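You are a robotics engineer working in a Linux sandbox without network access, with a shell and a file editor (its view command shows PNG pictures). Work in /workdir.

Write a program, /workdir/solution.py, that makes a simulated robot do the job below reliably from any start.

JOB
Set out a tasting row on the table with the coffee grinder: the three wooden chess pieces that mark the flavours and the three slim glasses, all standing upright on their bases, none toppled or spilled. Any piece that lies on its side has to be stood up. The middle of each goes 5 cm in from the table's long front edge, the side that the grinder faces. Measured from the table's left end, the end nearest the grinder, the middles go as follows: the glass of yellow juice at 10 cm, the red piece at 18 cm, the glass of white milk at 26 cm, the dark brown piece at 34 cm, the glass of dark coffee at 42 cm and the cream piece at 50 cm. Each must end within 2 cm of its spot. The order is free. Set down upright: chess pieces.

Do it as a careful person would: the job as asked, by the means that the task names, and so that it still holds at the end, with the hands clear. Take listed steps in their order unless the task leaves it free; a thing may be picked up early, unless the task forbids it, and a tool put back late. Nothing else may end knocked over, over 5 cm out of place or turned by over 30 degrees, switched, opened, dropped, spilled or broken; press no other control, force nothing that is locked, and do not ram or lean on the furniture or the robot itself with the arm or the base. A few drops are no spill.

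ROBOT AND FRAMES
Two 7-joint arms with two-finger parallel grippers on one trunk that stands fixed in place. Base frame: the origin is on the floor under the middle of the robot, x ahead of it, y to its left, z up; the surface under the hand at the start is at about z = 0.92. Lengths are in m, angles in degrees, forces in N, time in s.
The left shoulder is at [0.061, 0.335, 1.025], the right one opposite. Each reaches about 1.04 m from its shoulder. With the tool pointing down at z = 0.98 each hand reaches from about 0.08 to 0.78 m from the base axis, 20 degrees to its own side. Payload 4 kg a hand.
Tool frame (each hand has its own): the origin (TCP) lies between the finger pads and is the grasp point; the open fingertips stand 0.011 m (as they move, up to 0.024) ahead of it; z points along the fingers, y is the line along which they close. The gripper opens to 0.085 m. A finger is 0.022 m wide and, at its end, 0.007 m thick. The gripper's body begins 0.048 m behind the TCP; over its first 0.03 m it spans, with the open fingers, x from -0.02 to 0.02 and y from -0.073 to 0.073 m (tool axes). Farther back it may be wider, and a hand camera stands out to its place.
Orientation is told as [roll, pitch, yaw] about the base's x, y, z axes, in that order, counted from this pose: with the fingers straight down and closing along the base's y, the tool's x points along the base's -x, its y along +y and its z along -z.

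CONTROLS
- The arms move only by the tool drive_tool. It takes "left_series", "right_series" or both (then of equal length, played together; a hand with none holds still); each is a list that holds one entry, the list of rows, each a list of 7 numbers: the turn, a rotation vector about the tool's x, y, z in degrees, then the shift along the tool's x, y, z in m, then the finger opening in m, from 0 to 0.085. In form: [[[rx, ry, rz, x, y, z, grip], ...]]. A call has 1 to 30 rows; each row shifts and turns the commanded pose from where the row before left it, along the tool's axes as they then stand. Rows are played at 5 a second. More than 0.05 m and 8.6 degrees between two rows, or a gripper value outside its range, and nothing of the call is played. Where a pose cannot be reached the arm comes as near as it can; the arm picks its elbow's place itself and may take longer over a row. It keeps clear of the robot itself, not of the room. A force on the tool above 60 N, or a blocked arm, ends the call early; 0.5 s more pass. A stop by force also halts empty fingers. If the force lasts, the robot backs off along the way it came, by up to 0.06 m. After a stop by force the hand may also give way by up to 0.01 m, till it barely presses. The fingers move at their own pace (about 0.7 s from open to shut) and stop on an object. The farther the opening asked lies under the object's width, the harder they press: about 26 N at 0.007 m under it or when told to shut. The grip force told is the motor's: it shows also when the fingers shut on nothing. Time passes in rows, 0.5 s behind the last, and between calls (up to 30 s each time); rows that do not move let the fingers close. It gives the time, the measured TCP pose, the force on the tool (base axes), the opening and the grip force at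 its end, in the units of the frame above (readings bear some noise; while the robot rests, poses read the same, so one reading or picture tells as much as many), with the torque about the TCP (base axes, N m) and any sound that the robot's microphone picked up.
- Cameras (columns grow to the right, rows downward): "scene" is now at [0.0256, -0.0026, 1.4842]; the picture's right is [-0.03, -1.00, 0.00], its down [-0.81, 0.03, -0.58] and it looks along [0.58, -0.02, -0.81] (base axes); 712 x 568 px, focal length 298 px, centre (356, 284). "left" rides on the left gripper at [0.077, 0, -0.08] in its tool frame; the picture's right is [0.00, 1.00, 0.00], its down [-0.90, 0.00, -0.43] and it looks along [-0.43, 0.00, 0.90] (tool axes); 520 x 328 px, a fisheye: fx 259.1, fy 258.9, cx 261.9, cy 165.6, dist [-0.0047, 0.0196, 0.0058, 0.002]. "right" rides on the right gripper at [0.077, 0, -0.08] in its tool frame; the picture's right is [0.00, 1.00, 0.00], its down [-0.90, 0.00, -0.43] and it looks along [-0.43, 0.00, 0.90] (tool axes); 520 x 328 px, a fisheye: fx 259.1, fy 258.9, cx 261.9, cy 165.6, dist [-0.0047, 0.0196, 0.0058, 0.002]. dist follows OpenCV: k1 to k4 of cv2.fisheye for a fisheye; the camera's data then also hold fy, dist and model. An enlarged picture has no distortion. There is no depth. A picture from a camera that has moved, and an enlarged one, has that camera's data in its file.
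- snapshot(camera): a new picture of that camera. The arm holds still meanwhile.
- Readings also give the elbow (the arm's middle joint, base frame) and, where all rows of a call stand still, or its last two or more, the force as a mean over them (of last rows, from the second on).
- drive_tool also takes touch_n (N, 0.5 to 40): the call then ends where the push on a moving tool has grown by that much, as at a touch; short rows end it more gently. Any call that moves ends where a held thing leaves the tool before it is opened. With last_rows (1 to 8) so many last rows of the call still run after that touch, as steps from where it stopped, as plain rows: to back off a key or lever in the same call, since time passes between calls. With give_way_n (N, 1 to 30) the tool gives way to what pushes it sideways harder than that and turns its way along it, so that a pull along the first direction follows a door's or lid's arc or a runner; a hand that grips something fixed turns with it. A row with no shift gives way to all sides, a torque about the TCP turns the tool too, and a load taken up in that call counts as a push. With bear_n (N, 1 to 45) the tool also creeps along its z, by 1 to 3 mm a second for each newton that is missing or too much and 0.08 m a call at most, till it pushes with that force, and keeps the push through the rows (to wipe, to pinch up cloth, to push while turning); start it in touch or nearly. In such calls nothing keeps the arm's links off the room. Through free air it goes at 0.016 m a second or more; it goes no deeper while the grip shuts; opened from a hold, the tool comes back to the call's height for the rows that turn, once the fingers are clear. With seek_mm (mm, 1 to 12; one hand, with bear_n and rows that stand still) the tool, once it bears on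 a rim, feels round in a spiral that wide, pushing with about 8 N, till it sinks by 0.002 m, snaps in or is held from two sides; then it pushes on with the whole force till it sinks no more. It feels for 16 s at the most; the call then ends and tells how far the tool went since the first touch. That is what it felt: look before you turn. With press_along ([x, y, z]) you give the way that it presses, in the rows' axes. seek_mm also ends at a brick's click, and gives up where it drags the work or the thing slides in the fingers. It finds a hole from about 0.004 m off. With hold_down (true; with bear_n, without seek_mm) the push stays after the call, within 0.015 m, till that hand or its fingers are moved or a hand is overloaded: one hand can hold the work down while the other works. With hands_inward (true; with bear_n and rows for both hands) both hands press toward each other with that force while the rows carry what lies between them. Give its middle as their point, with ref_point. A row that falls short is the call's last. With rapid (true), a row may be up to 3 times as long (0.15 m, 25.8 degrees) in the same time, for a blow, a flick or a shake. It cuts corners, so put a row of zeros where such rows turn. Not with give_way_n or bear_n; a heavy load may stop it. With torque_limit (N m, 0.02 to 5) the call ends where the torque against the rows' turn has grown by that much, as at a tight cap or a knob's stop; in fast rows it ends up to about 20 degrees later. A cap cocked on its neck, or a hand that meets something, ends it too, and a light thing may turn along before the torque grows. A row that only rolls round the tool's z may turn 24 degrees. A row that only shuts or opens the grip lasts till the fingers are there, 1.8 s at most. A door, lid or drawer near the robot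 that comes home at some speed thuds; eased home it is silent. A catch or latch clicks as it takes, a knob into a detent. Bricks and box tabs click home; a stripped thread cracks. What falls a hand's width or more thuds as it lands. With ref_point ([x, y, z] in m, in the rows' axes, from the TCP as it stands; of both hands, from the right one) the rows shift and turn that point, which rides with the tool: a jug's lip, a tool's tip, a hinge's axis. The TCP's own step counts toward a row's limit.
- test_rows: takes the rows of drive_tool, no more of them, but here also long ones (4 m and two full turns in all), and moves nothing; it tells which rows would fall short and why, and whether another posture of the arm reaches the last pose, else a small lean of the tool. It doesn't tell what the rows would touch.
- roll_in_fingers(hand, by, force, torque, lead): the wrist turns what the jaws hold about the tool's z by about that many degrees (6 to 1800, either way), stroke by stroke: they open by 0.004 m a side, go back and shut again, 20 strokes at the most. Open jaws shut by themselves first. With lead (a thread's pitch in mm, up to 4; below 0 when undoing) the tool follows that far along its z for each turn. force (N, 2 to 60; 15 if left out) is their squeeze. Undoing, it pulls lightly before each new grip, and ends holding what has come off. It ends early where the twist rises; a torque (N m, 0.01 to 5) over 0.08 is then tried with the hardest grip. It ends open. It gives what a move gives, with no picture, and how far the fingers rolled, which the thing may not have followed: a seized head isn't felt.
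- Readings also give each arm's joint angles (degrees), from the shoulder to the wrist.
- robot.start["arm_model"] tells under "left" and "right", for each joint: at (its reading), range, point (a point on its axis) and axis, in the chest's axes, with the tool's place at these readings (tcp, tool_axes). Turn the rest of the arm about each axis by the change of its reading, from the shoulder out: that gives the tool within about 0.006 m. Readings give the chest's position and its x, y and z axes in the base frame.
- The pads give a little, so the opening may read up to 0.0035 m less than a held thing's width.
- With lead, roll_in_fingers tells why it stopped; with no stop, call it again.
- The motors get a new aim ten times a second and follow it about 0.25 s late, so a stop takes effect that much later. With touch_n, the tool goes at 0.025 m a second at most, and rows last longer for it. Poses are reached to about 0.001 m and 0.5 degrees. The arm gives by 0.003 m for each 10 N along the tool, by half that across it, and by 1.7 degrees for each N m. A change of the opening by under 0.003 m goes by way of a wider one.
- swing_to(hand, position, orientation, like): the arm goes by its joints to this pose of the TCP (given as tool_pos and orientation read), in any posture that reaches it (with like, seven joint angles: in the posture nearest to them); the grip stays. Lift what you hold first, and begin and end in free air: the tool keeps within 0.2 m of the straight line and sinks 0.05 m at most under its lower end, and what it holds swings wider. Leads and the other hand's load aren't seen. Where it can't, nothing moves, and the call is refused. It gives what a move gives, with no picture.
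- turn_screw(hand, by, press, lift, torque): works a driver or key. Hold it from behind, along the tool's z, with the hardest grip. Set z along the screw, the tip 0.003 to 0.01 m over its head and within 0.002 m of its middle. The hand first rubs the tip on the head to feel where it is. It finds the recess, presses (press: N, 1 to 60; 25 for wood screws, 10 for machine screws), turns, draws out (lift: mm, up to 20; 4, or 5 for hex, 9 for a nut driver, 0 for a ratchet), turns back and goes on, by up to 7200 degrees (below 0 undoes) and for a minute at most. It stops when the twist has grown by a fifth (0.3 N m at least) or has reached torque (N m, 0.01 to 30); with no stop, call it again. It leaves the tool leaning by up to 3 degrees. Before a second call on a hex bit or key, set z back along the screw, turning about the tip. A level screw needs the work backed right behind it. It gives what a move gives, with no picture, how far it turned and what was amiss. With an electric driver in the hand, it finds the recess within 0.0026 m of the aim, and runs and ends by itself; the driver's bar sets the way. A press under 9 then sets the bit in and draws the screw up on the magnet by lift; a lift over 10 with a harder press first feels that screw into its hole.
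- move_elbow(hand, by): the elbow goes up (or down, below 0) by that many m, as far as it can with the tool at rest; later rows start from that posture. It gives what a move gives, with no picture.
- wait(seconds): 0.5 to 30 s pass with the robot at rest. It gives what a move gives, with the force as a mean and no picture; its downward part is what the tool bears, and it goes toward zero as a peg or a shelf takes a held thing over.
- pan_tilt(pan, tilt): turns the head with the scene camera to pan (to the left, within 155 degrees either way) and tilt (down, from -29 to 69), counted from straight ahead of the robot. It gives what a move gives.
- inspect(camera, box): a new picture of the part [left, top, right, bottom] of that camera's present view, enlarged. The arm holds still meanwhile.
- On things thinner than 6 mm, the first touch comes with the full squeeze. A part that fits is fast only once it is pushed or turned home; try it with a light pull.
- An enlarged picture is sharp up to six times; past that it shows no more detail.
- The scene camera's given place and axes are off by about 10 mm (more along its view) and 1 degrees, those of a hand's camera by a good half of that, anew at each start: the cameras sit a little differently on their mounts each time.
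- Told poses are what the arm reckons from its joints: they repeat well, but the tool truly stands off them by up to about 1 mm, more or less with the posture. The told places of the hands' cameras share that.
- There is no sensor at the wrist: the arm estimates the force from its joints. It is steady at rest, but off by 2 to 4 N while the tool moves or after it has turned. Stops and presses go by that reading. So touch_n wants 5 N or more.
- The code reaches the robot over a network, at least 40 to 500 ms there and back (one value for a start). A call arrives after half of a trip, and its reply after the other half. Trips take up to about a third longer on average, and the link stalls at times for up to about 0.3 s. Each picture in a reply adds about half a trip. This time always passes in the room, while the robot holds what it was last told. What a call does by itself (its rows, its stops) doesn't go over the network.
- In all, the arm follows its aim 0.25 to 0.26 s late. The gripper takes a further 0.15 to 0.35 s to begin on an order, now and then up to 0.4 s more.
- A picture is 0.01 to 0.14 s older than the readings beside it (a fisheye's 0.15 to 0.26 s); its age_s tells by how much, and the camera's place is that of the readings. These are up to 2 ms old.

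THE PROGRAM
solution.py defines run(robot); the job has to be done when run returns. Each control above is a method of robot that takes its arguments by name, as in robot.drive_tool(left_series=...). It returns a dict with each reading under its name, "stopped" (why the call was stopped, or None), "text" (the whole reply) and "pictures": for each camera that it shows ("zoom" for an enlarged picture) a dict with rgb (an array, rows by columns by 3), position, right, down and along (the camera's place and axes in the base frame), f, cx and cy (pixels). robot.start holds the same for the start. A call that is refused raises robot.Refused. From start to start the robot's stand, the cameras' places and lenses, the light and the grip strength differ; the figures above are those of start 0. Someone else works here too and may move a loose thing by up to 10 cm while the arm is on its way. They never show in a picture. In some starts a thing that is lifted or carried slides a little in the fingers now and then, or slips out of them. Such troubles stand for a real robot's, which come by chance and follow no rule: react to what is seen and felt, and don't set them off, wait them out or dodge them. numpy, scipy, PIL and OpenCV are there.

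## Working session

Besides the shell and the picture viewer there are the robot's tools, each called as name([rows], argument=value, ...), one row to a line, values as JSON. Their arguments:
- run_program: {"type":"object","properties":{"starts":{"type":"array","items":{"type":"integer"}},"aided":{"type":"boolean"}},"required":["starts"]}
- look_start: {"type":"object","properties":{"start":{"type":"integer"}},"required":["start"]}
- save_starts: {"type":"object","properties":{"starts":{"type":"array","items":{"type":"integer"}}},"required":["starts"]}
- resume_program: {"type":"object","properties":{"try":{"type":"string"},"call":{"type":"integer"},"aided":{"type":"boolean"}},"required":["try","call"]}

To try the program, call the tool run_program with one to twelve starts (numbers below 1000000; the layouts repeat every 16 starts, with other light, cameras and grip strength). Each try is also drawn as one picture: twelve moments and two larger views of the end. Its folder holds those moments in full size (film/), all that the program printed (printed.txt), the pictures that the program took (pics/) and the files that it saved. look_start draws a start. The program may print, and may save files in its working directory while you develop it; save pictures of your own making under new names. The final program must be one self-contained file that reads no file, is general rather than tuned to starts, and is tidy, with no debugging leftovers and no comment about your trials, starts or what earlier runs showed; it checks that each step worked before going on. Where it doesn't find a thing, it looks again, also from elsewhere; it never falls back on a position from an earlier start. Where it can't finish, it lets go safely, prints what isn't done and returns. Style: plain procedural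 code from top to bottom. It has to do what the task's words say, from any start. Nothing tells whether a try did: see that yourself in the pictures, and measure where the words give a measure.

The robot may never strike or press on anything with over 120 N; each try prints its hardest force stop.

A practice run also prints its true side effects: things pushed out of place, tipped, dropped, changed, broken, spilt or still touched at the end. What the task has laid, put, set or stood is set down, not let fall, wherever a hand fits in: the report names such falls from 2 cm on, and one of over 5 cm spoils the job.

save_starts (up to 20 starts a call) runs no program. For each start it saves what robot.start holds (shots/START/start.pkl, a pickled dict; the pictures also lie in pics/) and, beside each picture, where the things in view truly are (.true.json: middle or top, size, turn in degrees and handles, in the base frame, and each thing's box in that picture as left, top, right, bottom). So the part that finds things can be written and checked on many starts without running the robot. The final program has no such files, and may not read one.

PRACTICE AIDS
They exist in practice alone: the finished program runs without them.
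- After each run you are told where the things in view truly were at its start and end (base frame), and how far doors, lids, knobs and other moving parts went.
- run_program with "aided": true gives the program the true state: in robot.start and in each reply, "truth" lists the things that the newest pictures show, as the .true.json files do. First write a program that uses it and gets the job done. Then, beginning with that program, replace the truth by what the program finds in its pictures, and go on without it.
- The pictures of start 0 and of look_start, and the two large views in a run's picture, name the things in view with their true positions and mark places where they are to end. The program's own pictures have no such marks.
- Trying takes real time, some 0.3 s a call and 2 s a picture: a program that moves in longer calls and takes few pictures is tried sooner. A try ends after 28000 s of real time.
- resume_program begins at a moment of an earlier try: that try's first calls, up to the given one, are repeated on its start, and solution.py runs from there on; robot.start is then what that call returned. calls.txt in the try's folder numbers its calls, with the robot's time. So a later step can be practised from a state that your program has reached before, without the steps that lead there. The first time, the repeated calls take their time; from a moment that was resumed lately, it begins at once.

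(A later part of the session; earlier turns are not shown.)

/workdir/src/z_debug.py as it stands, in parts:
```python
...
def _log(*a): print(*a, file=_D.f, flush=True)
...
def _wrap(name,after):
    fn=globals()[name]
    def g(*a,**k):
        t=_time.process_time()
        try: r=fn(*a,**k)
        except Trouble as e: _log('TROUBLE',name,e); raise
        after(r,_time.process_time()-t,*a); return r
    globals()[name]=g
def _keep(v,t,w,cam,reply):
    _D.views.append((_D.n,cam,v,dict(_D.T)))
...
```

```bash
cd /workdir && cat src/c_move.py
```

```text
# ---------------------------------------------------------------- moving

def tool_axes(poses):
    angles = np.asarray(poses, float)[..., 3:] * [1, -1]
    return Rotation.from_euler("ZY", angles, degrees=True).as_matrix() * [1, -1, -1]


def shifted(pose, shift):
    return pose + np.r_[shift, 0, 0]


def shoulder(hand):
    return SHOULDER * [1, SIDE[hand], 1]


def tool_frame(w, hand):
    turn = Rotation.from_euler("xyz", w.read[hand + "_orientation"], degrees=True)
    return np.array(w.read[hand + "_tool_pos"]), turn.as_matrix() * [-1, 1, -1]


def bearing(hand, points):
    return heading_of((points - shoulder(hand)).T)


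def hand_pose(w, hand):
    """The measured pose, its heading within half a turn of the way the arm points."""
    position, axes = tool_frame(w, hand)
    ahead = bearing(hand, position)
    heading = ahead + (heading_of(axes[:, 1]) + 90 - ahead + 180) % 360 - 180
    return np.r_[position, heading, np.degrees(np.arctan2(axes[2, 0], -axes[2, 2]))]


def between(keys, step, turn):
    """Poses from the first key through the others, in even steps."""
    poses = [keys[0]]
    for start, end in zip(keys, keys[1:]):
        change = np.subtract(end, start)
        count = int(max(np.linalg.norm(change[:3]) / step, np.linalg.norm(change[3:]) / turn)) + 1
        poses.extend(np.linspace(start, end, count + 1)[1:])
    return np.array(poses)


def series(w, hand, poses):
    position, axes = tool_frame(w, hand)
    rows = []
    for pose in poses:
        turn = Rotation.from_matrix(axes.T @ tool_axes(pose)).as_rotvec(degrees=True)
        rows.append(np.r_[turn, (pose[:3] - position) @ axes, w.grip[hand]].tolist())
        position, axes = pose[:3], tool_axes(pose)
    return {hand + "_series": [rows]}


def glide(w, hand, keys, step=0.035, turn=7, **guard):
    """Moves through the poses; false if the move was stopped on the way."""
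    poses = between([hand_pose(w, hand), *keys], step, turn)
    for part in np.array_split(poses, -(-len(poses) // 26)):
        lead_in = between([hand_pose(w, hand), part[0]], 0.04, 7.5)[1:]
        reply = w.robot.drive_tool(**series(w, hand, [*lead_in, *part[1:]][:30]), **guard)
        w.read.update(reply)
        if reply["stopped"]:
            return False
    return True


def arrived(w, hand, pose):
    position, axes = tool_frame(w, hand)
    return (np.linalg.norm(position - pose[:3]) < 0.008
            and Rotation.from_matrix(axes.T @ tool_axes(pose)).magnitude() < np.radians(5))


def set_grip(w, hand, opening):
    w.grip[hand] = opening
    w.read.update(w.robot.drive_tool(**{hand + "_series": [[[0, 0, 0, 0, 0, 0, opening]]]}))


def in_line(hand, point, distance=0.38, pitch=0):
    """A pose well above the table, with arm and hand heading for the point."""
    heading = bearing(hand, point)
    return np.r_[(shoulder(hand) + distance * direction(heading))[:2], HOVER_Z + 0.05, heading, pitch]


def swing(w, hand, pose):
    """Goes through free air to a pose in line with the arm, ending with the elbow straight up."""
    orientation = Rotation.from_matrix(tool_axes(pose) * [-1, 1, -1]).as_euler("xyz", degrees=True)
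    posture = [float(-SIDE[hand] * pose[3]), 10, 0, 80, 0, 85, 0]
    try:
        w.read.update(w.robot.swing_to(hand=hand, position=pose[:3].tolist(),
                                       orientation=orientation.tolist(), like=posture))
    except w.robot.Refused:
        glide(w, hand, [pose])


def park(w, hand):
    """Puts the hand beside the robot, out of the head camera's view of the table."""
    swing(w, hand, shifted(in_line(hand, shoulder(hand) + direction(40 * SIDE[hand]), 0.23), UP * 0.03))


def withdraw(w):
    """Raises the hand that is out clear of everything and parks it."""
    hand, w.busy = w.busy, None
    if not hand:
        return
    pose = hand_pose(w, hand)
    pose[2] = max(pose[2], HOVER_Z)
    glide(w, hand, [pose])
    w.grip[hand] = WIDE_OPEN
    if w.read[hand + "_joint angles"][5] < 0:
        # A wrist bent upward comes back through its straight position in line with the arm.
        glide(w, hand, [in_line(hand, pose[:3], 0.57, pose[4])])
        swing(w, hand, in_line(hand, pose[:3], 0.57, 15))
    glide(w, hand, [in_line(hand, pose[:3])])
    park(w, hand)


def bring_out(w, hand, toward):
    if w.busy != hand:
        withdraw(w)
        w.busy = hand
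        swing(w, hand, in_line(hand, toward))


def lower_to_touch(w, hand, expected_z):
    """Lowers what is held until it bears on something; an early touch has to repeat to count."""
    for _ in range(6):
        pose = hand_pose(w, hand)
        goal = np.r_[pose[:2], min(expected_z, pose[2]) - 0.007, pose[3:]]
        if glide(w, hand, [goal], step=0.002, touch_n=5):
            return False
        z = hand_pose(w, hand)[2]
        if z < expected_z + 0.003 or pose[2] - z < 0.0015:
            return True
    return False


# ---------------------------------------------------------------- looking

def on_table(w, length, depth):
    """The point that far from the table's left end and that far in from its front edge."""
    return (w.corner + np.multiply.outer(depth, direction(w.heading))
            + np.multiply.outer(length, direction(w.heading - 90)))


def table_coordinates(w, points):
    return (points - w.corner) @ direction(w.heading - 90), (points - w.corner) @ direction(w.heading)


def spot(w, name):
    return on_table(w, ROW[name] + ROW_SHIFT, ROW_DEPTH)


def correct(view, offset, turn):
    view.at = view.at + view.tool[1] @ offset
    view.axes = view.axes @ turn


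def calibrate(w, camera, views, offset=np.zeros(3), turn=np.eye(3)):
    """Adds a correction of the camera's mount, for these views and for all later ones."""
    w.cameras[camera].offset += offset
    w.cameras[camera].turn = w.cameras[camera].turn @ turn
    for view in views:
        correct(view, offset, turn)


def view_from(w, camera, reply):
    picture = next(iter(reply["pictures"].values()))
    view = pinhole_view(picture)
    view.tool = tool_frame(w, camera) if camera in SIDE else (view.at, np.eye(3))
    view.white = w.cameras[camera].white
    correct(view, w.cameras[camera].offset, w.cameras[camera].turn)
    return view


def look(w, camera):
    w.read.update(w.robot.wait(seconds=0.5))
    return view_from(w, camera, w.robot.snapshot(camera=camera))


def look_at(w, camera, point, radius):
    """An enlarged view of what lies within the radius of a point."""
    lens = w.robot.start["pictures"][camera]
    if camera in SIDE:
        w.read.update(w.robot.wait(seconds=0.5))
        position, axes = tool_frame(w, camera)
        point = (point - position) @ axes
    mount = w.cameras[camera]
    local = (point - mount.at - mount.offset) @ mount.axes
    distance = local[2]
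    if "dist" in lens:
        distance = np.linalg.norm(local) * np.sinc(np.arccos(local[2] / np.linalg.norm(local)) / np.pi)
    size = np.array(lens["rgb"].shape[1::-1])
    half = min(lens["f"] * radius / distance, size[1] / 2)
    centre = np.clip([lens["cx"], lens["cy"]] + lens["f"] * local[:2] / distance, half, size - half)
    box = np.r_[centre - half, centre + half].astype(int).tolist()
    return view_from(w, camera, w.robot.inspect(camera=camera, box=box))


def head_views(w):
    return [look_at(w, "scene", on_table(w, length, 0.15), 0.27) for length in (0.25, 0.72)]


def find_thing(w, views, name, least):
    """The thing's pose, sought first where it was last seen and then farther and farther off."""
    places = on_table(w, *grid(np.arange(0.03, WORK_LENGTH, 0.06), np.arange(0.03, 0.4, 0.06)).T)
    last = under(name, w.things[name]) if name in w.things else places.mean(0)
    doubt = 0.6 if name in w.things else 0
    best = best_view = None
    for place in [last, *places[np.argsort(np.linalg.norm(places - last, axis=1))]]:
        for view in views:
            score, pose = locate(view, name, place)
            score -= doubt * min(np.linalg.norm(under(name, pose) - last), 0.25)
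            if score > least and min(table_coordinates(w, under(name, pose))) > (0.02 if name in GLASSES else 0):
                least, best, best_view = score, pose, view
        if least > 0.7:
            break
    return refine_resting([best_view], name, best)[1] if best and name in PIECES else best


def find_things(w, views, names, least=0.45):
    poses = {name: find_thing(w, views, name, least) for name in names}
    return {name: pose for name, pose in poses.items() if pose is not None}


def sight_table(w):
    """A first measure of the table, with the head camera."""
    for pan, tilt in ((0, 45), (15, 40), (-10, 55)):
        w.read.update(w.robot.pan_tilt(pan=pan, tilt=tilt))
        view = look(w, "scene")
        ahead = grid(np.arange(0.45, 0.7, 0.01), np.arange(-0.3, 0.3, 0.01), [TABLE_Z])
        view.white = table_colour([view], ahead)
        table = find_table([view], np.array([0.42, 0.45, TABLE_Z]), 0.2)
        if table:
            w.corner, w.heading = table
            head = w.cameras["scene"]
            head.at, head.axes, head.white = view.at, view.axes, view.white
            return
    raise Trouble("the table's front edge was not found")


def lookout(w, length, stance):
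    """Poses that look at the table's edge, across the table, and down on its middle."""
    depth, height, pitch = ((-0.10, 0.20, 36), (0.01, 0.23, 50), (0.14, 0.25, 30))[stance % 3]
    return np.r_[on_table(w, length, depth) + UP * height, w.heading, pitch]


def survey(w, hand, lengths):
    """Views from along the table's front edge; they also calibrate the hand's camera."""
    views = []
    bring_out(w, hand, on_table(w, lengths[0], 0))
    for stance, length in enumerate(lengths):
        glide(w, hand, [lookout(w, length, stance)])
        views.append(look(w, hand))
    withdraw(w)
    for _ in range(2):
        calibrate(w, hand, views, offset=mount_offset(views, w.read[hand + "_grip_width"]))
        calibrate(w, hand, views, turn=mount_turn(views))
    top = on_table(w, *grid(np.arange(0.03, 0.6, 0.01), np.arange(0.03, 0.25, 0.01)).T)
    w.cameras[hand].white = table_colour(views, top)
    for view in views:
        view.white = w.cameras[hand].white
    return views


def align_head(w, view, seen, measured):
    """Corrects the head camera so that points it has seen fall where the hands measured them."""
    def misses(numbers):
        trial = SimpleNamespace(**vars(view))
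        correct(trial, numbers[:3] * 0.012, Rotation.from_rotvec(numbers[3:], degrees=True).as_matrix())
        return (project(trial, np.array(measured)) - project(view, np.array(seen))).ravel() / 2

    numbers = least_squares(lambda n: np.r_[misses(n), 0.5 * n], np.zeros(6), loss="soft_l1").x
    calibrate(w, "scene", [], numbers[:3] * 0.012, Rotation.from_rotvec(numbers[3:], degrees=True).as_matrix())


def body(name):
    return GLASS if name in GLASSES else OUTLINE[name]


def solid_points(points):
    """Drops small stray clusters, and raises those high up, since they belong to tall machines."""
    voxels = tuple(((points - points.min(0)) / 0.005).astype(int).T)
    filled = np.zeros(np.max(voxels, axis=1) + 1, bool)
    filled[voxels] = True
    labels, count = ndimage.label(filled, np.ones((3, 3, 3)))
    cluster = labels[voxels]
    size = np.bincount(labels.ravel())[cluster]
    level = ndimage.mean(points[:, 2], cluster, np.arange(count) + 1)[cluster - 1]
    tall = (size > 70) & (level > TABLE_Z + 0.105)
    return (points + np.outer(tall, UP * 0.33))[size >= 20]


def obstacle_columns(w, points, things):
    """Fills the room under the points, leaving out those that belong to the six things."""
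    length, depth = table_coordinates(w, points)
    points = points[(length > 0.02) & (length < WORK_LENGTH + 0.1) & (depth > 0.01) & (depth < WORK_DEPTH)]
    if not len(points):
        raise Trouble("the hand cameras made out nothing on the table")
    points = solid_points(points)
    for name, pose in things:
        footprint = cKDTree(rings(body(name), *pose).reshape(-1, 3)[:, :2])
        points = points[footprint.query(points[:, :2])[0] > 0.016]
    cells, index = np.unique(np.round(points[:, :2] / 0.005), axis=0, return_inverse=True)
    tops = np.zeros(len(cells))
    np.maximum.at(tops, index.ravel(), points[:, 2])
    columns = [grid([x], [y], np.arange(top, TABLE_Z, -0.01)) for (x, y), top in zip(cells * 0.005, tops)]
    return np.vstack([np.empty((0, 3)), *columns])


def measure_scene(w):
    """Measures the table, the cameras' mounts and the obstacles."""
    for hand in SIDE:
        park(w, hand)
    sight_table(w)
    overhead = head_views(w)
    sighted = find_things(w, overhead, ROW)
    seen = [on_table(w, length, 0) for length in (0, 0.3)]
    left = survey(w, "left", np.linspace(0.04, 0.46, 9))
    right = survey(w, "right", np.linspace(0.82, 0.48, 9))
    table = find_table(left[::3], w.corner, 0.06)
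    if not table:
        raise Trouble("the hand camera did not find the table's corner")
    w.corner, w.heading = table
    measured = [on_table(w, length, 0) for length in (0, 0.3)]
    for name, pose in sighted.items():
        centre = middle(name, pose)
        view = min(left + right, key=lambda v: np.linalg.norm(v.at - centre))
        score, closer = search(view, name, under(name, pose))
        if score > 0.55:
            w.things[name] = refine_resting([view], name, closer)[1]
            seen.append(centre)
            measured.append(middle(name, w.things[name]))
    align_head(w, overhead[0], seen, measured)
    surveyed = list(w.things.items())
    take_stock(w)
    points = np.vstack([stereo_points(left), stereo_points(right)])
    w.obstacles = obstacle_columns(w, points, surveyed + list(w.things.items()))


def take_stock(w):
    """Finds all six things anew; what the head does not see, the hands look for."""
    found = find_things(w, head_views(w), ROW)
    for length, stance in product((0.1, 0.25, 0.4, 0.5, 0.65, 0.8), (0, 2)):
        if len(found) == len(ROW):
            break
        hand, target = "left" if length < 0.45 else "right", on_table(w, length, 0.08 + 0.08 * stance)
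        bring_out(w, hand, target)
        glide(w, hand, [lookout(w, length, stance)])
        found.update(find_things(w, [look_at(w, hand, target, 0.2)], [name for name in ROW if name not in found]))
    withdraw(w)
    w.things.update(found)
    w.missing = [name for name in ROW if name not in found]


def glance_round(w, hand, name):
    """Notes which of the other things have been moved meanwhile; true if any has."""
    seen = find_things(w, [look(w, hand), *head_views(w)], [other for other in w.things if other != name], 0.6)
    moved = {other: pose for other, pose in seen.items()
             if np.linalg.norm(under(other, pose) - under(other, w.things[other])) > 0.02}
    w.things.update(moved)
    return bool(moved)


def look_closely(w, hand, name):
    """The thing's pose from straight above, and the view that showed it."""
    view = look_at(w, hand, middle(name, w.things[name]), 0.07)
< truncated lines 367-462 >
...oot, axis = pose
    if upright(pose):
        return np.r_[foot + UP * (0.066 if name in GLASSES else 0.046), heading, pitch]
    heading += (heading_of(axis) - heading + 90) % 180 - 90
    axes = tool_axes([0, 0, 0, heading, pitch])
    collar = foot + COLLAR * axis
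    fingertip_z = max(TABLE_Z + 0.0015, collar[2] - 0.0105)
    z = fingertip_z - 0.024 * axes[2, 2] + 0.011 * abs(axes[2, 0])
    return np.r_[collar + axes[:, 2] * (z - collar[2]) / axes[2, 2], heading, pitch]


def approach(name, pose, grasp):
    """The way down: the camera over the thing, a pose between, one just short of the grasp, and the grasp."""
    over = np.r_[(middle(name, pose) - 0.045 * direction(grasp[3]))[:2], HOVER_Z, grasp[3], 15]
    if not upright(pose):
        near = shifted(grasp, UP * 0.035)
        return [over, (over + near) / 2, near, grasp]
    near = shifted(grasp, -tool_axes(grasp)[:, 2] * (0.08 if name in GLASSES else 0.05))
    return [over, np.r_[near[:2], max(near[2], HOVER_Z - 0.02), near[3:]], near, grasp]


def grasp_options(w, around, name):
    """(cost, hand, opening, grasp) for the ways to take the thing, best first."""
    pose = w.things[name]
    if upright(pose):
        angles = grid(np.arange(-140, 141, 20), [20, 8, 32])
    else:
        angles = grid(heading_of(pose[1]) + np.arange(-360, 361, 180), [-20, -13, 0, 20])
    options = []
    for hand, (heading, pitch) in product(SIDE, angles):
        grasp = grasp_pose(name, pose, heading, pitch)
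        path = between([in_line(hand, pose[0]), *approach(name, pose, grasp)], 0.015, 10)
        cost = strain(hand, path[-8:]).max()
        if np.isinf(cost):
            continue
        cost += (bearing(hand, pose[0]) / 50) ** 2
        if upright(pose):
            cost += abs(heading - bearing(hand, pose[0])) / 200 + abs(pitch - 20) / 40
        else:
            can_be_stood = can_stand(to_tool(pose, grasp[:3], tool_axes(grasp)))
            cost += (pitch + 20) / 20 if can_be_stood else abs(pitch) / 40
        for extra, opening in zip((0, 0.4), (0.072, 0.056) if name in GLASSES else (0.042, 0.026)):
            room = gaps(w, around, path, hand_spheres(opening)).min()
            options.append((cost + extra + tightness(room), hand, opening, grasp))
    return sorted(options, key=lambda option: option[0])


def can_stand(held):
    return 0 < standing_pitch(held[1]) < 85


def release_options(w, around, name, hand, opening, grasp):
    """(cost, pose) for the ways to put the thing down: on its spot, or else somewhere in the open."""
    held = to_tool(w.things[name], grasp[:3], tool_axes(grasp))
    open_places = on_table(w, *grid(np.arange(0.1, 0.56, 0.04), [0.10, 0.14, 0.18]).T)
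    index, headings = grid(np.arange(len(open_places) + 1), grasp[3] + np.arange(-300, 301, 15)).T
    places = np.vstack([spot(w, name), open_places])[index.astype(int)]
    if can_stand(held):
        pitch, anchor = standing_pitch(held[1]), held[0]
        costs = np.where(index == 0, 0, 12 if upright(w.things[name]) else 2) + np.abs(headings - w.heading) / 200
    else:
        pitch = grasp[4] + np.sign(held[1][0]) * (LYING_RISE - rise_of(w.things[name][1]))
        places, anchor = places + UP * LYING_HEIGHT, middle(name, held)
        unchanged = np.hypot(np.linalg.norm(places - grasp[:3], axis=1) / 0.06, (headings - grasp[3]) / 40) < 1
        costs = np.where((index == 0) | unchanged, np.inf, 4.5)
    poses = np.column_stack([places, headings, np.full(len(places), pitch)])
    poses[:, :3] -= tool_axes(poses) @ anchor
    costs = costs + strain(hand, poses) + np.abs(headings - grasp[3]) / 600
    costs += 2 * np.linalg.norm(places - spot(w, name), axis=1)
    poses, costs = poses[np.isfinite(costs)], costs[np.isfinite(costs)]
    if not len(poses):
        return []
    costs += tightness(gaps(w, around, poses, np.vstack([hand_spheres(opening), load_spheres(name, held)])))
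    if not can_stand(held):
        laid = [to_world(held, pose[:3], tool_axes(pose)) for pose in poses]
        regrasps = np.array([grasp_pose(name, pose, heading_of(pose[1]), -20) for pose in laid])
        costs += np.min([strain(either, shifted(regrasps, UP * 0.05)) for either in SIDE], axis=0)
        costs += tightness(gaps(w, around, regrasps, hand_spheres(0.06)))
    return [(costs[i], poses[i]) for i in np.argsort(costs)[:5]]


def carry_route(w, around, name, held, start, end):
    """The way from start to end that keeps the load lowest, and a cost for what it has to rise over."""
    spheres = np.vstack([hand_spheres(2 * body(name)[6, 1]), load_spheres(name, held)])
    surface = rings(body(name), *held).reshape(-1, 3)
    options = []
    for share, aside in sorted(product((0.5, 0.2, 0.8), np.arange(-3, 4) * 0.035), key=lambda pair: abs(pair[1])):
        via = shifted(start + share * (end - start), aside * direction(heading_of(end - start) + 90))
        if aside and min(table_coordinates(w, via[:3])) < 0.07:
            continue
        route = between([start, via, end], 0.011 if name in GLASSES else 0.016, 5)
        route[:, 2] += TABLE_Z + CARRY_HEIGHT - carried(route, surface)[..., 2].min(1)
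        first, last = gaps(w, around, route[[0, -1]], spheres) - 0.002
        ramp = 0.001 * np.arange(len(route))
        wanted = np.minimum(0.009, np.minimum(first + ramp, last + ramp[::-1]))
        lift = np.zeros(len(route))
        blocked = np.ones(len(route), bool)
        while blocked.any() and lift.max() < 0.125:
            raised = route + np.outer(lift, [0, 0, 1, 0, 0])
            blocked[blocked] = gaps(w, around, raised[blocked], spheres) < wanted[blocked]
            lift[blocked] += 0.004
        lift = ndimage.maximum_filter1d(lift, 3)
        route[:, 2] += lift
        cost = (lift.max() / (0.015 if name in GLASSES else 0.03)) ** 2 + 50 * blocked.sum()
        options.append((cost + len(route) / 40, cost, route))
        if not lift.any():
            break
    return min(options, key=lambda option: option[0])[1:]


def in_reach(w, hand, keys):
    path = between([hand_pose(w, hand), *keys], 0.04, 8)
    path = path[np.linspace(0, len(path) - 1, 31).round().astype(int)[1:]]
    try:
        return "every row is in reach" in w.robot.test_rows(**series(w, hand, path))["text"]
    except w.robot.Refused:
        return False


def plans_for(w, name):
    """Ways to take the thing and put it down, cheapest first."""
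    around = surroundings(w, name)
    options = grasp_options(w, around, name)
    plans = []
    for side in SIDE:
        for cost, hand, opening, grasp in [option for option in options if option[1] == side][:8]:
            for extra, release in release_options(w, around, name, hand, opening, grasp):
                plans.append(SimpleNamespace(cost=cost + extra, hand=hand, opening=opening,
                                             grasp=grasp, release=release, route=None))
    return sorted([plan for plan in plans if plan.cost < 25], key=lambda plan: plan.cost)


def choose_plan(w, name, plans):
    """Brings out a hand for the cheapest plan that its arm can follow."""
    around = surroundings(w, name)
    while plans:
        plans.sort(key=lambda plan: plan.cost + (plan.hand != w.busy))
        plan = plans[0]
        if plan.route is None:
            held = to_tool(w.things[name], plan.grasp[:3], tool_axes(plan.grasp))
            extra, plan.route = carry_route(w, around, name, held, plan.grasp, plan.release)
            plan.cost += extra
            continue
        bring_out(w, plan.hand, w.things[name][0])
        if in_reach(w, plan.hand, [*approach(name, w.things[name], plan.grasp), *plan.route[::3], plan.release]):
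            return plan
        plans = plans[1:]
    raise Trouble("no hand can take it from there")


# ---------------------------------------------------------------- handling

def has_moved(name, before, after, distance):
    return (np.linalg.norm((middle(name, before) - middle(name, after))[:2]) > distance
            or before[1] @ after[1] < np.cos(np.radians(20)))


def holding(w, hand, name):
    low, high = (0.028, 0.043) if name in GLASSES else (0.005, 0.024)
    return low < w.read[hand + "_grip_width"] < high


def get_over(w, name, plans):
    """Brings a hand's camera over the thing, following it if it is moved. Gives the plan and the view."""
    for _ in range(4):
        plan = choose_plan(w, name, plans)
        expected = w.things[name]
        if not glide(w, plan.hand, approach(name, expected, plan.grasp)[:1]):
            raise Trouble("the hand was stopped on its way")
        changed = glance_round(w, plan.hand, name)
        w.things[name], view = look_closely(w, plan.hand, name)
        if not changed and not has_moved(name, expected, w.things[name], 0.015):
            return plan, view
        plans = plans_for(w, name)
    raise Trouble("it does not stay in its place")


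def take(w, name, plan, top_view):
    """Looks once more from close by and shuts the fingers on the thing. Gives its pose in the tool frame."""
    hand, pose = plan.hand, w.things[name]
    w.grip[hand] = plan.opening
    keys = approach(name, pose, grasp_pose(name, pose, *plan.grasp[3:]))[1:3]
    if not glide(w, hand, keys, step=0.02) or not arrived(w, hand, keys[-1]):
        raise Trouble("the hand did not get near it")
    view = look_at(w, hand, pose[0] + pose[1] * (0.085 if name in GLASSES else 0.025), 0.055)
    if name in GLASSES:
        score, closer = find_rim(view, pose[0])
    else:
        closer = refine_resting([top_view, view], name, pose)[1]
        score = refine_resting([view], name, closer)[0]
    if score < 0.4 or has_moved(name, pose, closer, 0.007):
        raise Trouble("from close by it is not where it was")
    w.things[name] = closer
    grasp = grasp_pose(name, closer, *plan.grasp[3:])
    for _ in range(2):
        if glide(w, hand, [grasp], step=0.005, touch_n=7):
            break
        glide(w, hand, [shifted(hand_pose(w, hand), UP * 0.001)])
    if not arrived(w, hand, grasp):
        raise Trouble("the fingers met something on their way down")
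    set_grip(w, hand, 0.0)
    if not holding(w, hand, name):
        set_grip(w, hand, plan.opening)
        raise Trouble("the fingers missed it")
    return to_tool(closer, *tool_frame(w, hand))


def carry(w, name, plan, held):
    """Carries the thing to just over its place. Gives the pose at which it should touch down."""
    hand, release = plan.hand, plan.release.copy()
    raising = release[4] > plan.grasp[4] + 45
    if raising:
        release[4] = min(standing_pitch(held[1]), 86)
    surface = rings(body(name), *held).reshape(-1, 3)
    route = carry_route(w, surroundings(w, name), name, held, hand_pose(w, hand), release)[1]
    glide(w, hand, route[:1], step=0.008)
    if holding(w, hand, name):
        glide(w, hand, route[1:], step=0.02)
    w.read.update(w.robot.wait(seconds=0.5))
    if not holding(w, hand, name):
        raise Trouble("it slipped out of the fingers")
    if not arrived(w, hand, route[-1]):
        raise Trouble("the hand did not get to the place")
    if raising:
        turned = turn_in_fingers(w, hand, name, held)
        if abs(turned) > 8:
            pitch = np.clip(release[4] + turned, 45, 86)
            if abs(release[4] + turned - pitch) > 12:
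                glide(w, hand, route[::-1], step=0.02)
                raise Trouble("it has turned in the fingers")
            release[4] = pitch
            glide(w, hand, [np.r_[route[-1][:3] + UP * 0.008, release[3:]]])
    release[2] += TABLE_Z - carried(release[None], surface)[..., 2].min()
    return release


def let_go(w, hand, opening):
    """Opens the fingers and backs them off along themselves."""
    set_grip(w, hand, opening)
    pose = hand_pose(w, hand)
    pointing = tool_axes(pose)[:, 2]
    glide(w, hand, [shifted(pose, UP * 0.02 - pointing * (0.025 - 0.04 * pointing[2]))], step=0.015)


def move_thing(w, name, plans):
    """One go at a thing: it ends on its spot, or at a place from which it can be brought there."""
    plan, top_view = get_over(w, name, plans)
    held = take(w, name, plan, top_view)
    try:
        release = carry(w, name, plan, held)
    except (Trouble, w.robot.Refused):
        w.things[name] = to_world(held, *tool_frame(w, plan.hand))
        if holding(w, plan.hand, name):
            lower_to_touch(w, plan.hand, TABLE_Z + 0.03)
            let_go(w, plan.hand, plan.opening)
        raise
    touched = lower_to_touch(w, plan.hand, release[2]) or lower_to_touch(w, plan.hand, release[2])
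    w.things[name] = to_world(held, *tool_frame(w, plan.hand))
    let_go(w, plan.hand, plan.opening)
    if not touched:
        raise Trouble("it was not felt to touch the table")


def not_done(w):
    return [name for name in ROW if name in w.missing or not upright(w.things[name])
            or np.linalg.norm((w.things[name][0] - spot(w, name))[:2]) > TOLERANCE]


def next_job(w, goes):
    """The first thing of the row that is easy to move, or else the least awkward one."""
    jobs = []
    for name in not_done(w):
        plans = plans_for(w, name) if name not in w.missing and goes[name] < 10 else []
        if plans:
            jobs.append((plans[0].cost + 2 * max(goes[name] - 4, 0), name, plans))
            if jobs[-1][0] < 8:
                break
    return min(jobs, key=lambda job: job[0])[1:] if jobs else (None, [])


def label(name):
    return f"the glass of {name}" if name in GLASSES else f"the {name} piece"


def set_out_row(w):
    goes = dict.fromkeys(ROW, 0)
    idle_looks = 0
    while not_done(w) and idle_looks < 2:
        name, plans = next_job(w, goes)
        if name:
            goes[name] += 1
            try:
                move_thing(w, name, plans)
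            except (Trouble, w.robot.Refused) as trouble:
                print(f"Trouble with {label(name)}: {trouble}")
            withdraw(w)
        else:
            idle_looks += 1
        take_stock(w)


def new_world(robot):
    """All that is known about the robot and the table, handed from step to step."""
    w = SimpleNamespace(robot=robot, read=dict(robot.start), grip=dict.fromkeys(SIDE, WIDE_OPEN), busy=None,
                        cameras={}, corner=None, heading=0.0, obstacles=None, things={}, missing=list(ROW))
    for camera in ("scene", *SIDE):
        view = pinhole_view(robot.start["pictures"][camera])
        position, axes = tool_frame(w, camera) if camera in SIDE else (np.zeros(3), np.eye(3))
        w.cameras[camera] = SimpleNamespace(at=(view.at - position) @ axes, axes=axes.T @ view.axes,
                                            offset=np.zeros(3), turn=np.eye(3), white=None)
    return w


def run(robot):
    w = new_world(robot)
    try:
        measure_scene(w)
        set_out_row(w)
    except (Trouble, robot.Refused) as trouble:
        print(f"Stopping: {trouble}")
    left = not_done(w)
    print("Not done: " + ", ".join(map(label, left)) if left else "The tasting row is set out.")
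```

```bash
cd /workdir && cat src/z_debug.py dev/build.sh dev/ed.py dev/lg.sh dev/ld.py
```

```text
# ================= development only
import pickle as _pk, time as _time
np.set_printoptions(precision=4, suppress=True, linewidth=220)
_D = SimpleNamespace(f=None, T={}, views=[], n=0, w=None, aided=False)
def _log(*a): print(*a, file=_D.f, flush=True)
def _truth(r):
    th=r.get('truth',[]); T=_D.T
    b=[t for t in th if t['name']=='chess bishop']; g=[t for t in th if t['name']=='aroma glass']
    new={t['name']:t for t in th if 'tilt' in t and t not in b and t not in g}
    if 'chess queen' in new: new['red']=new.pop('chess queen')
    for l,ns in((b,['dark','cream']),(g,['juice','milk','coffee'])):
        if len(l)==len(ns): new.update(zip(ns,l))
        elif all(n in T for n in ns):
            for t in l: new[min(ns,key=lambda n:np.linalg.norm(np.array(T[n]['centre'])-t['centre']))]=t
    for n,t in new.items():
        k=lambda t:(t['centre'],t.get('yaw'),t.get('tilt'))
        if n in T and k(T[n])!=k(t): _log('      *',n,*k(t))
        T[n]=t
class _Proxy:
    def __init__(s,r): s._r=r; s.start=r.start; s.Refused=r.Refused; _truth(r.start)
    def __getattr__(s,m):
        def call(**kw):
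            _D.n+=1
            try: r=getattr(s._r,m)(**kw)
            except s.Refused as e: _log('  #',_D.n,m,'REFUSED',e); raise
            h=kw.get('hand') or ('left' if 'left_series' in kw else 'right' if 'right_series' in kw else None)
            if m=='test_rows': _log('  #',_D.n,'test',h,r['text'][:150].replace('\n',' '))
            elif h:
                ex=[l[:130] for l in r['text'].split('\n') if not l.startswith(('stopped','t:','left_','right_','chest','head','left joints','right joints'))]
                _log('  #',_D.n,f"{r['t']:.0f}s",m[:5],h[0],r[h+'_tool_pos'],r[h+'_orientation'],'g',r[h+'_grip_width'],'q',np.round(r[h+'_joint angles']).astype(int),('STOP '+r['stopped'][:75]) if r['stopped'] else '',*ex)
            elif m!='wait': _log('  #',_D.n,m,kw)
            _truth(r); return r
        return call
def _err(n,p):
    s=f"{middle(n,p)} hd {heading_of(p[1]):.0f} rise {rise_of(p[1]):.0f}"
    if n in _D.T: s+=f" err {np.round((middle(n,p)-_D.T[n]['centre'])[:2 if n in GLASSES else 3]*1000,1)} tilt {90-rise_of(p[1])-_D.T[n]['tilt']:.0f}"
    return s
def _wrap(name,after):
    fn=globals()[name]
    def g(*a,**k):
        t=_time.process_time()
        try: r=fn(*a,**k)
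        except Trouble as e: _log('TROUBLE',name,e); raise
        after(r,_time.process_time()-t,*a); return r
    globals()[name]=g
def _keep(v,t,w,cam,reply):
    _D.views.append((_D.n,cam,v,dict(_D.T)))
_wrap('view_from',_keep)
_wrap('obstacle_columns',lambda r,t,w,p,th: setattr(w,'points',p))
_wrap('new_world',lambda r,t,*a: setattr(_D,'w',r))
_wrap('find_table',lambda r,t,*a: _log('TABLE',r))
_wrap('refine_resting',lambda r,t,v,n,p: _log('   fit',n,len(v),f'{r[0]:.2f}',_err(n,r[1])))
_wrap('find_rim',lambda r,t,v,f: _log('   rim',f'{r[0]:.2f}',r[1][0]))
_wrap('turn_in_fingers',lambda r,t,*a: _log('   turned',r))
_wrap('measure_scene',lambda r,t,w: _log('SCENE',f'{t:.0f}s',[(c,np.round(m.offset*1000,1),np.round(Rotation.from_matrix(m.turn).as_rotvec(degrees=True),2)) for c,m in w.cameras.items()],len(w.obstacles)))
_wrap('take_stock',lambda r,t,w: _log('STOCK',f'{t:.0f}s','missing',w.missing,'todo',not_done(w)))
_wrap('plans_for',lambda r,t,w,n: _log('PLANS',n,f'{t:.0f}s',len(r),r and vars(r[0])))
_wrap('choose_plan',lambda r,t,w,n,p: _log('CHOSEN',n,f'{t:.0f}s',r and vars(r)))
_wrap('carry_route',lambda r,t,*a: _log('   route',round(r[0],2),len(r[1]),'top',round(r[1][:,2].max(),3),'mid',r[1][len(r[1])//2]))
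_wrap('move_thing',lambda r,t,w,n,p: _log('MOVED',n))
_run=run
def run(robot):
    _D.f=open('log.txt','w')
    try: _run(_Proxy(robot))
    finally:
        for _,_,v,_ in _D.views: v.rgb=v.rgb.astype(np.uint8); v.masks={}
        w={k:v for k,v in vars(_D.w).items() if k not in('robot','read')}
        _pk.dump(dict(views=_D.views,w=w,start=robot.start),open('dump.pkl','wb'))
#!/bin/bash
cd /workdir; cat src/a_head.py src/b_see.py src/c_move.py > dev/sol.py
if [ "$1" = final ]; then cp dev/sol.py solution.py; else cat dev/sol.py src/z_debug.py "$@" > solution.py; fi
python3 -c "import ast;ast.parse(open('solution.py').read())"; wc -l dev/sol.py
import re
def rep(path,old,new):
    s=open(path).read(); assert s.count(old)==1,(s.count(old),old); open(path,'w').write(s.replace(old,new))
def fn(path,name,new):
    s=open(path).read(); m=re.search(r'^def '+name+r'\(.*?(?=^\n\n(?:def |# ---)|\Z)',s,re.S|re.M); assert m,name
    if new is None: open(path,'w').write(s[:m.start()]+s[m.end()+2:])
    else: open(path,'w').write(s[:m.start()]+new.strip('\n')+'\n'+s[m.end():])
A,B,C='/workdir/src/a_head.py','/workdir/src/b_see.py','/workdir/src/c_move.py'
#!/bin/bash
# usage: lg.sh run pattern
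grep -n -E "$2" /workdir/runs/$1/log.txt | sed -E "s/np.float64\(([0-9]+\.[0-9]{1,2})[0-9]*\)/\1/g; s/array//g; s/'//g" | tr -s ' ' | cut -c1-${3:-210}
import sys,pickle,numpy as np,cv2
sys.path.insert(0,'/workdir/dev')
import sol
from sol import *
np.set_printoptions(precision=4,suppress=True,linewidth=200)
def load(run):
    d=pickle.load(open(f'/workdir/runs/{run}/dump.pkl','rb'))
    for _,_,v,_ in d['views']: v.rgb=v.rgb.astype(np.float32); v.masks={}
    return d['views'],SimpleNamespace(**d['w']),d['start']
def save(name,img): cv2.imwrite('/workdir/dev/'+name,np.clip(img,0,255).astype(np.uint8)[...,::-1] if img.ndim==3 else np.clip(img,0,255).astype(np.uint8))
def tpose(t):
    e=np.radians(90-t['tilt']);hd=np.radians(t['yaw']-90); a=np.array([np.cos(e)*np.cos(hd),np.cos(e)*np.sin(hd),np.sin(e)])
    return np.array(t['centre'])-a*t['size'][2]/2,a
def feats(view,blur):
    logs = np.log(cv2.GaussianBlur(view.rgb, (0, 0), blur) / view.white + 0.04)
    r, y = logs[..., 0] - logs[..., 1], logs[..., 1] - logs[..., 2]
    return np.dstack([logs.mean(2), np.hypot(r, y), np.degrees(np.arctan2(y, r)),r,y])
def trueC(T): return np.array(T['juice']['centre'])*[1,1,0]+[-0.19,0.09,0.92]
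def hm(P,C):
    im=np.zeros((520,1150,3),np.uint8); P=P[np.argsort(P[:,2])]
    cs=cv2.applyColorMap(np.uint8(np.clip((P[:,2:]-0.92)/0.13,0,1)*255),cv2.COLORMAP_JET)[:,0,::-1]
    for p,c in zip(P,cs): cv2.circle(im,(int((C[1]-p[1])*1000+30),int(500-(p[0]-C[0])*1000)),2,c.tolist(),-1)
    return im
```

```bash
cd /workdir && wc -l src/*.py; grep -n "def look_closely" src/*.py; awk '/^def look_closely/,/^def approach/' dev/sol.py
```

```text
   63 src/a_head.py
  364 src/b_see.py
  783 src/c_move.py
   70 src/z_debug.py
 1280 total
src/c_move.py:364:def look_closely(w, hand, name):
def look_closely(w, hand, name):
    """The thing's pose from straight above, and the view that showed it."""
    view = look_at(w, hand, middle(name, w.things[name]), 0.07)
    score, pose = search(view, name, under(name, w.things[name]))
    if score > 0.25:
        score, pose = find_rim(view, pose[0]) if name in GLASSES else refine_resting([view], name, pose)
    if score < 0.5:
        raise Trouble("it is not where it was last seen")
    return pose, view


def turn_in_fingers(w, hand, name, held):
    """By how many degrees a held piece has turned about the line between the pads."""
    view = look_at(w, hand, middle(name, to_world(held, *tool_frame(w, hand))), 0.05)
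    collar = held[0] + COLLAR * held[1]

    def pose_of(numbers):
        axis = Rotation.from_euler("y", numbers[3], degrees=True).apply(held[1])
        return to_world((collar + numbers[:3] - COLLAR * axis, axis), *view.tool)

    hidden = finger_mask(view, w.read[hand + "_grip_width"], 0)
    axis = to_tool(refine([view], name, pose_of, (0.004, 0.001, 0.004, 12), hidden)[1], *view.tool)[1]
    return standing_pitch(axis) - standing_pitch(held[1])


# ---------------------------------------------------------------- planning

def to_tool(pose, position, axes):
    return (pose[0] - position) @ axes, pose[1] @ axes


def to_world(held, position, axes):
    return position + axes @ held[0], axes @ held[1]


def standing_pitch(axis):
    """The pitch at which a thing stands upright that has this axis in the tool frame."""
    return np.degrees(np.arctan2(axis[0], -axis[2]))


def hand_spheres(opening):
    """The hand, its camera and the wrist as spheres (x, y, z, radius) in the tool frame."""
    half = opening / 2
    side = [(x, half + 0.004, z, 0.006) for x in (-0.006, 0.006) for z in (0.018, 0.008, -0.002)]
    side += [(0, half + 0.011, -0.016, 0.013), (0, half + 0.02, -0.034, 0.017), (0, 0.022, -0.066, 0.02),
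             (0, 0.04 + half / 3, -0.06, 0.02), (0, 0.045, -0.088, 0.022), (0.055, 0.025, -0.155, 0.027)]
    centre = [(0.081, 0, -0.09, 0.029), (0, 0, -0.105, 0.038)]
    centre += [(0, 0, -z, 0.046) for z in (0.15, 0.19, 0.23, 0.27, 0.31)]
    return np.vstack([side, np.array(side) * [1, -1, 1, 1], centre])


def load_spheres(name, held):
    return np.column_stack([held[0] + body(name)[:, :1] * held[1], body(name)[:, 1]])


def surroundings(w, name):
    others = [rings(body(other), *pose).reshape(-1, 3) for other, pose in w.things.items() if other != name]
    return cKDTree(np.vstack([w.obstacles, *others]))


def carried(poses, points):
    return poses[:, None, :3] + np.einsum("nij,kj->nki", tool_axes(poses), points)


def gaps(w, around, poses, spheres):
    """For each pose, the least room between the spheres and their surroundings."""
    centres, radii = carried(poses, spheres[:, :3]), spheres[:, 3]
    room = np.column_stack([around.query(centres[:, i], distance_upper_bound=radius + 0.025)[0]
                            for i, radius in enumerate(radii)])
    length, depth = table_coordinates(w, centres)
    to_machine = np.hypot(np.maximum(WORK_LENGTH - length, 0), np.maximum(0.08 - depth, 0))
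    to_table = np.hypot(centres[..., 2] - TABLE_Z, np.minimum(depth, 0)) + 0.004
    to_table[:, spheres[:, 2] > -0.05] = np.inf  # fingers and load are meant to come down to it
    return (np.minimum.reduce([room, to_machine, to_table, WORK_DEPTH - depth]) - radii).min(1)


def tightness(gap):
    """A cost that is nothing with 2 cm of room, 4 at a touch and steep beyond."""
    return 4 * np.maximum(1 - gap / 0.02, 0) ** 3


def strain(hand, poses):
    """A cost for each pose that rises toward the limits of the arm, with its elbow up."""
    pointing = tool_axes(poses)[:, :, 2]
    reach = poses[:, :3] - HAND_LENGTH * pointing - shoulder(hand)
    span = np.linalg.norm(reach, axis=1)
    forward = reach / span[:, None]
    upward = UP - forward * forward[:, 2:]
    upward /= np.linalg.norm(upward, axis=1, keepdims=True)
    dip = np.arccos(np.clip((FOREARM ** 2 + span ** 2 - UPPER_ARM ** 2) / (2 * FOREARM * span), -1, 1))[:, None]
    bend = np.degrees(np.arccos(np.clip(((np.cos(dip) * forward - np.sin(dip) * upward) * pointing).sum(1), -1, 1)))
    twist = np.abs(poses[:, 3] - bearing(hand, poses[:, :3]))
    shares = np.maximum([(0.31 - span) / 0.055, (span - 0.66) / 0.065, (bend - 100) / 17, (twist - 160) / 15], 0)
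    return np.where(shares.max(0) < 1, (shares ** 2).sum(0), np.inf)


def grasp_pose(name, pose, heading, pitch):
    """Standing things are taken high up, lying pieces by the collar, with the heading along them."""
    foot, axis = pose
    if upright(pose):
        return np.r_[foot + UP * (0.066 if name in GLASSES else 0.046), heading, pitch]
    heading += (heading_of(axis) - heading + 90) % 180 - 90
    axes = tool_axes([0, 0, 0, heading, pitch])
    collar = foot + COLLAR * axis
    fingertip_z = max(TABLE_Z + 0.0015, collar[2] - 0.0105)
    z = fingertip_z - 0.024 * axes[2, 2] + 0.011 * abs(axes[2, 0])
    return np.r_[collar + axes[:, 2] * (z - collar[2]) / axes[2, 2], heading, pitch]


def approach(name, pose, grasp):
```

```bash
cd /workdir && python3 - <<'E'
s=open('src/z_debug.py').read()
s=s.replace("r and vars(r[0]))","r and _pl(r[0]))").replace("r and vars(r)))","r and _pl(r)))")
s=s.replace("def _keep(","def _pl(p): return {k:v for k,v in vars(p).items() if k!='route'}\ndef _keep(")
s=s.replace("_wrap('find_rim',lambda r,t,v,f: _log(","_wrap('find_rim',lambda r,t,*a: _log(")
open('src/z_debug.py','w').write(s)
E
dev/build.sh
```

```text
1210 dev/sol.py
```

run_program(starts=[32,7,1,5], aided=true)

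```text
start 32: the program ran to its end; ended at 528 s after 304 calls; force stops 0; side effects: none; picture: runs/011_start32/film.png
truly, at the start (base frame, m): chess queen middle [0.627, 0.292, 0.928], turned -110.0 degrees; machine table top [0.53, 0.05, 0.92], turned -90.0 degrees; chess bishop middle [0.558, -0.366, 0.931], turned 2.0 degrees; chess bishop middle [0.556, -0.066, 0.928], turned -180.0 degrees; aroma glass middle [0.58, 0.4, 0.969], turned -90.0 degrees; aroma glass middle [0.64, 0.14, 0.969], turned -90.0 degrees; aroma glass middle [0.65, 0.05, 0.969], turned -90.0 degrees; black-handled portafilter middle [0.5, -0.16, 0.941], turned -90.0 degrees; tamping mat middle [0.51, -0.22, 0.923], turned -90.0 degrees; wood-handled portafilter middle [0.5, -0.275, 0.941], turned -90.0 degrees; knock box middle [0.75, 0.28, 0.967], turned -90.0 degrees; grind key middle [0.797, 0.08, 1.155], slid to -0.0 (shut 0.0, open 0.002)
truly, at the end (base frame, m): chess queen middle [0.44, 0.303, 0.947], turned 169.0 degrees; machine table top [0.53, 0.05, 0.92], turned -90.0 degrees; chess bishop middle [0.44, 0.144, 0.945], turned 90.0 degrees; chess bishop middle [0.439, -0.014, 0.945], turned 113.0 degrees; aroma glass middle [0.442, 0.384, 0.969], turned -90.0 degrees; aroma glass middle [0.441, 0.224, 0.969], turned -15.0 degrees; aroma glass middle [0.441, 0.064, 0.969], turned -45.0 degrees; espresso machine power switch middle [0.497, -0.51, 1.281], turned to 50.0 degrees (shut 0.0, open 50.0); wood-handled portafilter middle [0.5, -0.275, 0.941], turned -90.0 degrees; tamping mat middle [0.51, -0.22, 0.923], turned -90.0 degrees
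truly, parts that move: grind key slides from 0 (shut) to 2 (open) mm: -0 at the start, -0 to -0 on the way, -0 at the end; espresso machine power switch turns from 0 (shut) to 50 (open) degrees: 50 at the start, 50 to 50 on the way, 50 at the end; grinder power switch turns from 0 (shut) to 50 (open) degrees: 50 at the start, 50 to 50 on the way, 50 at the end
The tasting row is set out.

start 7: the program ran to its end; ended at 527 s after 304 calls; force stops 0; side effects: none; picture: runs/011_start7/film.png
truly, at the start (base frame, m): chess queen middle [0.627, 0.242, 0.928], turned -110.0 degrees; machine table top [0.53, 0.0, 0.92], turned -90.0 degrees; chess bishop middle [0.558, -0.416, 0.931], turned 2.0 degrees; chess bishop middle [0.556, -0.116, 0.928], turned -180.0 degrees; aroma glass middle [0.58, 0.35, 0.969], turned -90.0 degrees; aroma glass middle [0.64, 0.09, 0.969], turned -90.0 degrees; aroma glass middle [0.65, 0.0, 0.969], turned -90.0 degrees; black-handled portafilter middle [0.5, -0.21, 0.941], turned -90.0 degrees; tamping mat middle [0.51, -0.27, 0.923], turned -90.0 degrees; wood-handled portafilter middle [0.5, -0.325, 0.941], turned -90.0 degrees; grinder power switch middle [0.775, 0.03, 1.208], turned to 50.0 degrees (shut 0.0, open 50.0); grind key middle [0.797, 0.03, 1.155], slid to -0.0 (shut 0.0, open 0.002)
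truly, at the end (base frame, m): chess queen middle [0.438, 0.254, 0.947], turned 155.0 degrees; machine table top [0.53, 0.0, 0.92], turned -90.0 degrees; chess bishop middle [0.44, 0.095, 0.945], turned 89.0 degrees; chess bishop middle [0.438, -0.066, 0.945], turned 99.0 degrees; aroma glass middle [0.443, 0.335, 0.969], turned -89.0 degrees; aroma glass middle [0.448, 0.177, 0.969], turned -4.0 degrees; aroma glass middle [0.44, 0.015, 0.969], turned -60.0 degrees; wood-handled portafilter middle [0.5, -0.325, 0.941], turned -90.0 degrees; tamping mat middle [0.51, -0.27, 0.923], turned -90.0 degrees; black-handled portafilter middle [0.5, -0.21, 0.941], turned -90.0 degrees
truly, parts that move: grinder power switch turns from 0 (shut) to 50 (open) degrees: 50 at the start, 50 to 50 on the way, 50 at the end; grind key slides from 0 (shut) to 2 (open) mm: -0 at the start, -0 to -0 on the way, -0 at the end; espresso machine power switch turns from 0 (shut) to 50 (open) degrees: 50 at the start, 50 to 50 on the way, 50 at the end
The tasting row is set out.

start 1: the program ran to its end; ended at 526 s after 303 calls; force stops 0; side effects: none; picture: runs/011_start1/film.png
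truly, at the start (base frame, m): chess queen middle [0.627, 0.242, 0.928], turned -110.0 degrees; machine table top [0.53, 0.0, 0.92], turned -90.0 degrees; chess bishop middle [0.558, -0.416, 0.931], turned 2.0 degrees; chess bishop middle [0.556, -0.116, 0.928], turned -180.0 degrees; aroma glass middle [0.58, 0.35, 0.969], turned -90.0 degrees; aroma glass middle [0.64, 0.09, 0.969], turned -90.0 degrees; aroma glass middle [0.65, 0.0, 0.969], turned -90.0 degrees; black-handled portafilter middle [0.5, -0.21, 0.941], turned -90.0 degrees; tamping mat middle [0.51, -0.27, 0.923], turned -90.0 degrees; wood-handled portafilter middle [0.5, -0.325, 0.941], turned -90.0 degrees; knock box middle [0.75, 0.23, 0.967], turned -90.0 degrees; grind key middle [0.797, 0.03, 1.155], slid to -0.0 (shut 0.0, open 0.002)
truly, at the end (base frame, m): chess queen middle [0.438, 0.255, 0.947], turned 151.0 degrees; machine table top [0.53, 0.0, 0.92], turned -90.0 degrees; chess bishop middle [0.439, 0.094, 0.945], turned 88.0 degrees; chess bishop middle [0.439, -0.065, 0.945], turned 103.0 degrees; aroma glass middle [0.44, 0.335, 0.969], turned -90.0 degrees; aroma glass middle [0.442, 0.174, 0.969], turned -10.0 degrees; aroma glass middle [0.439, 0.017, 0.969], turned -60.0 degrees; wood-handled portafilter middle [0.5, -0.325, 0.941], turned -90.0 degrees; tamping mat middle [0.51, -0.27, 0.923], turned -90.0 degrees; black-handled portafilter middle [0.5, -0.21, 0.941], turned -90.0 degrees
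truly, parts that move: grind key slides from 0 (shut) to 2 (open) mm: -0 at the start, -0 to -0 on the way, -0 at the end; grinder power switch turns from 0 (shut) to 50 (open) degrees: 50 at the start, 50 to 50 on the way, 50 at the end
The tasting row is set out.

start 5: the program ran to its end; ended at 579 s after 325 calls; force stops 0; side effects: none; picture: runs/011_start5/film.png
truly, at the start (base frame, m): chess queen middle [0.677, 0.242, 0.928], turned -110.0 degrees; machine table top [0.58, 0.0, 0.92], turned -90.0 degrees; chess bishop middle [0.608, -0.416, 0.931], turned 2.0 degrees; chess bishop middle [0.606, -0.116, 0.928], turned -180.0 degrees; aroma glass middle [0.63, 0.35, 0.969], turned -90.0 degrees; aroma glass middle [0.69, 0.09, 0.969], turned -90.0 degrees; aroma glass middle [0.7, 0.0, 0.969], turned -90.0 degrees; black-handled portafilter middle [0.55, -0.21, 0.941], turned -90.0 degrees; tamping mat middle [0.56, -0.27, 0.923], turned -90.0 degrees; wood-handled portafilter middle [0.55, -0.325, 0.941], turned -90.0 degrees; knock box middle [0.8, 0.23, 0.967], turned -90.0 degrees
truly, at the end (base frame, m): chess queen middle [0.489, 0.254, 0.947], turned -110.0 degrees; machine table top [0.58, 0.0, 0.92], turned -90.0 degrees; chess bishop middle [0.487, 0.095, 0.945], turned 61.0 degrees; chess bishop middle [0.488, -0.065, 0.945], turned 98.0 degrees; aroma glass middle [0.491, 0.333, 0.969], turned -90.0 degrees; aroma glass middle [0.488, 0.174, 0.969], turned -76.0 degrees; aroma glass middle [0.491, 0.014, 0.969], turned -60.0 degrees; wood-handled portafilter middle [0.55, -0.325, 0.941], turned -90.0 degrees
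truly, parts that move: espresso machine power switch turns from 0 (shut) to 50 (open) degrees: 50 at the start, 50 to 50 on the way, 50 at the end; grinder power switch turns from 0 (shut) to 50 (open) degrees: 50 at the start, 50 to 50 on the way, 50 at the end; grind key slides from 0 (shut) to 2 (open) mm: -0 at the start, -0 to -0 on the way, -0 at the end
Trouble with the red piece: it slipped out of the fingers
The tasting row is set out.
```

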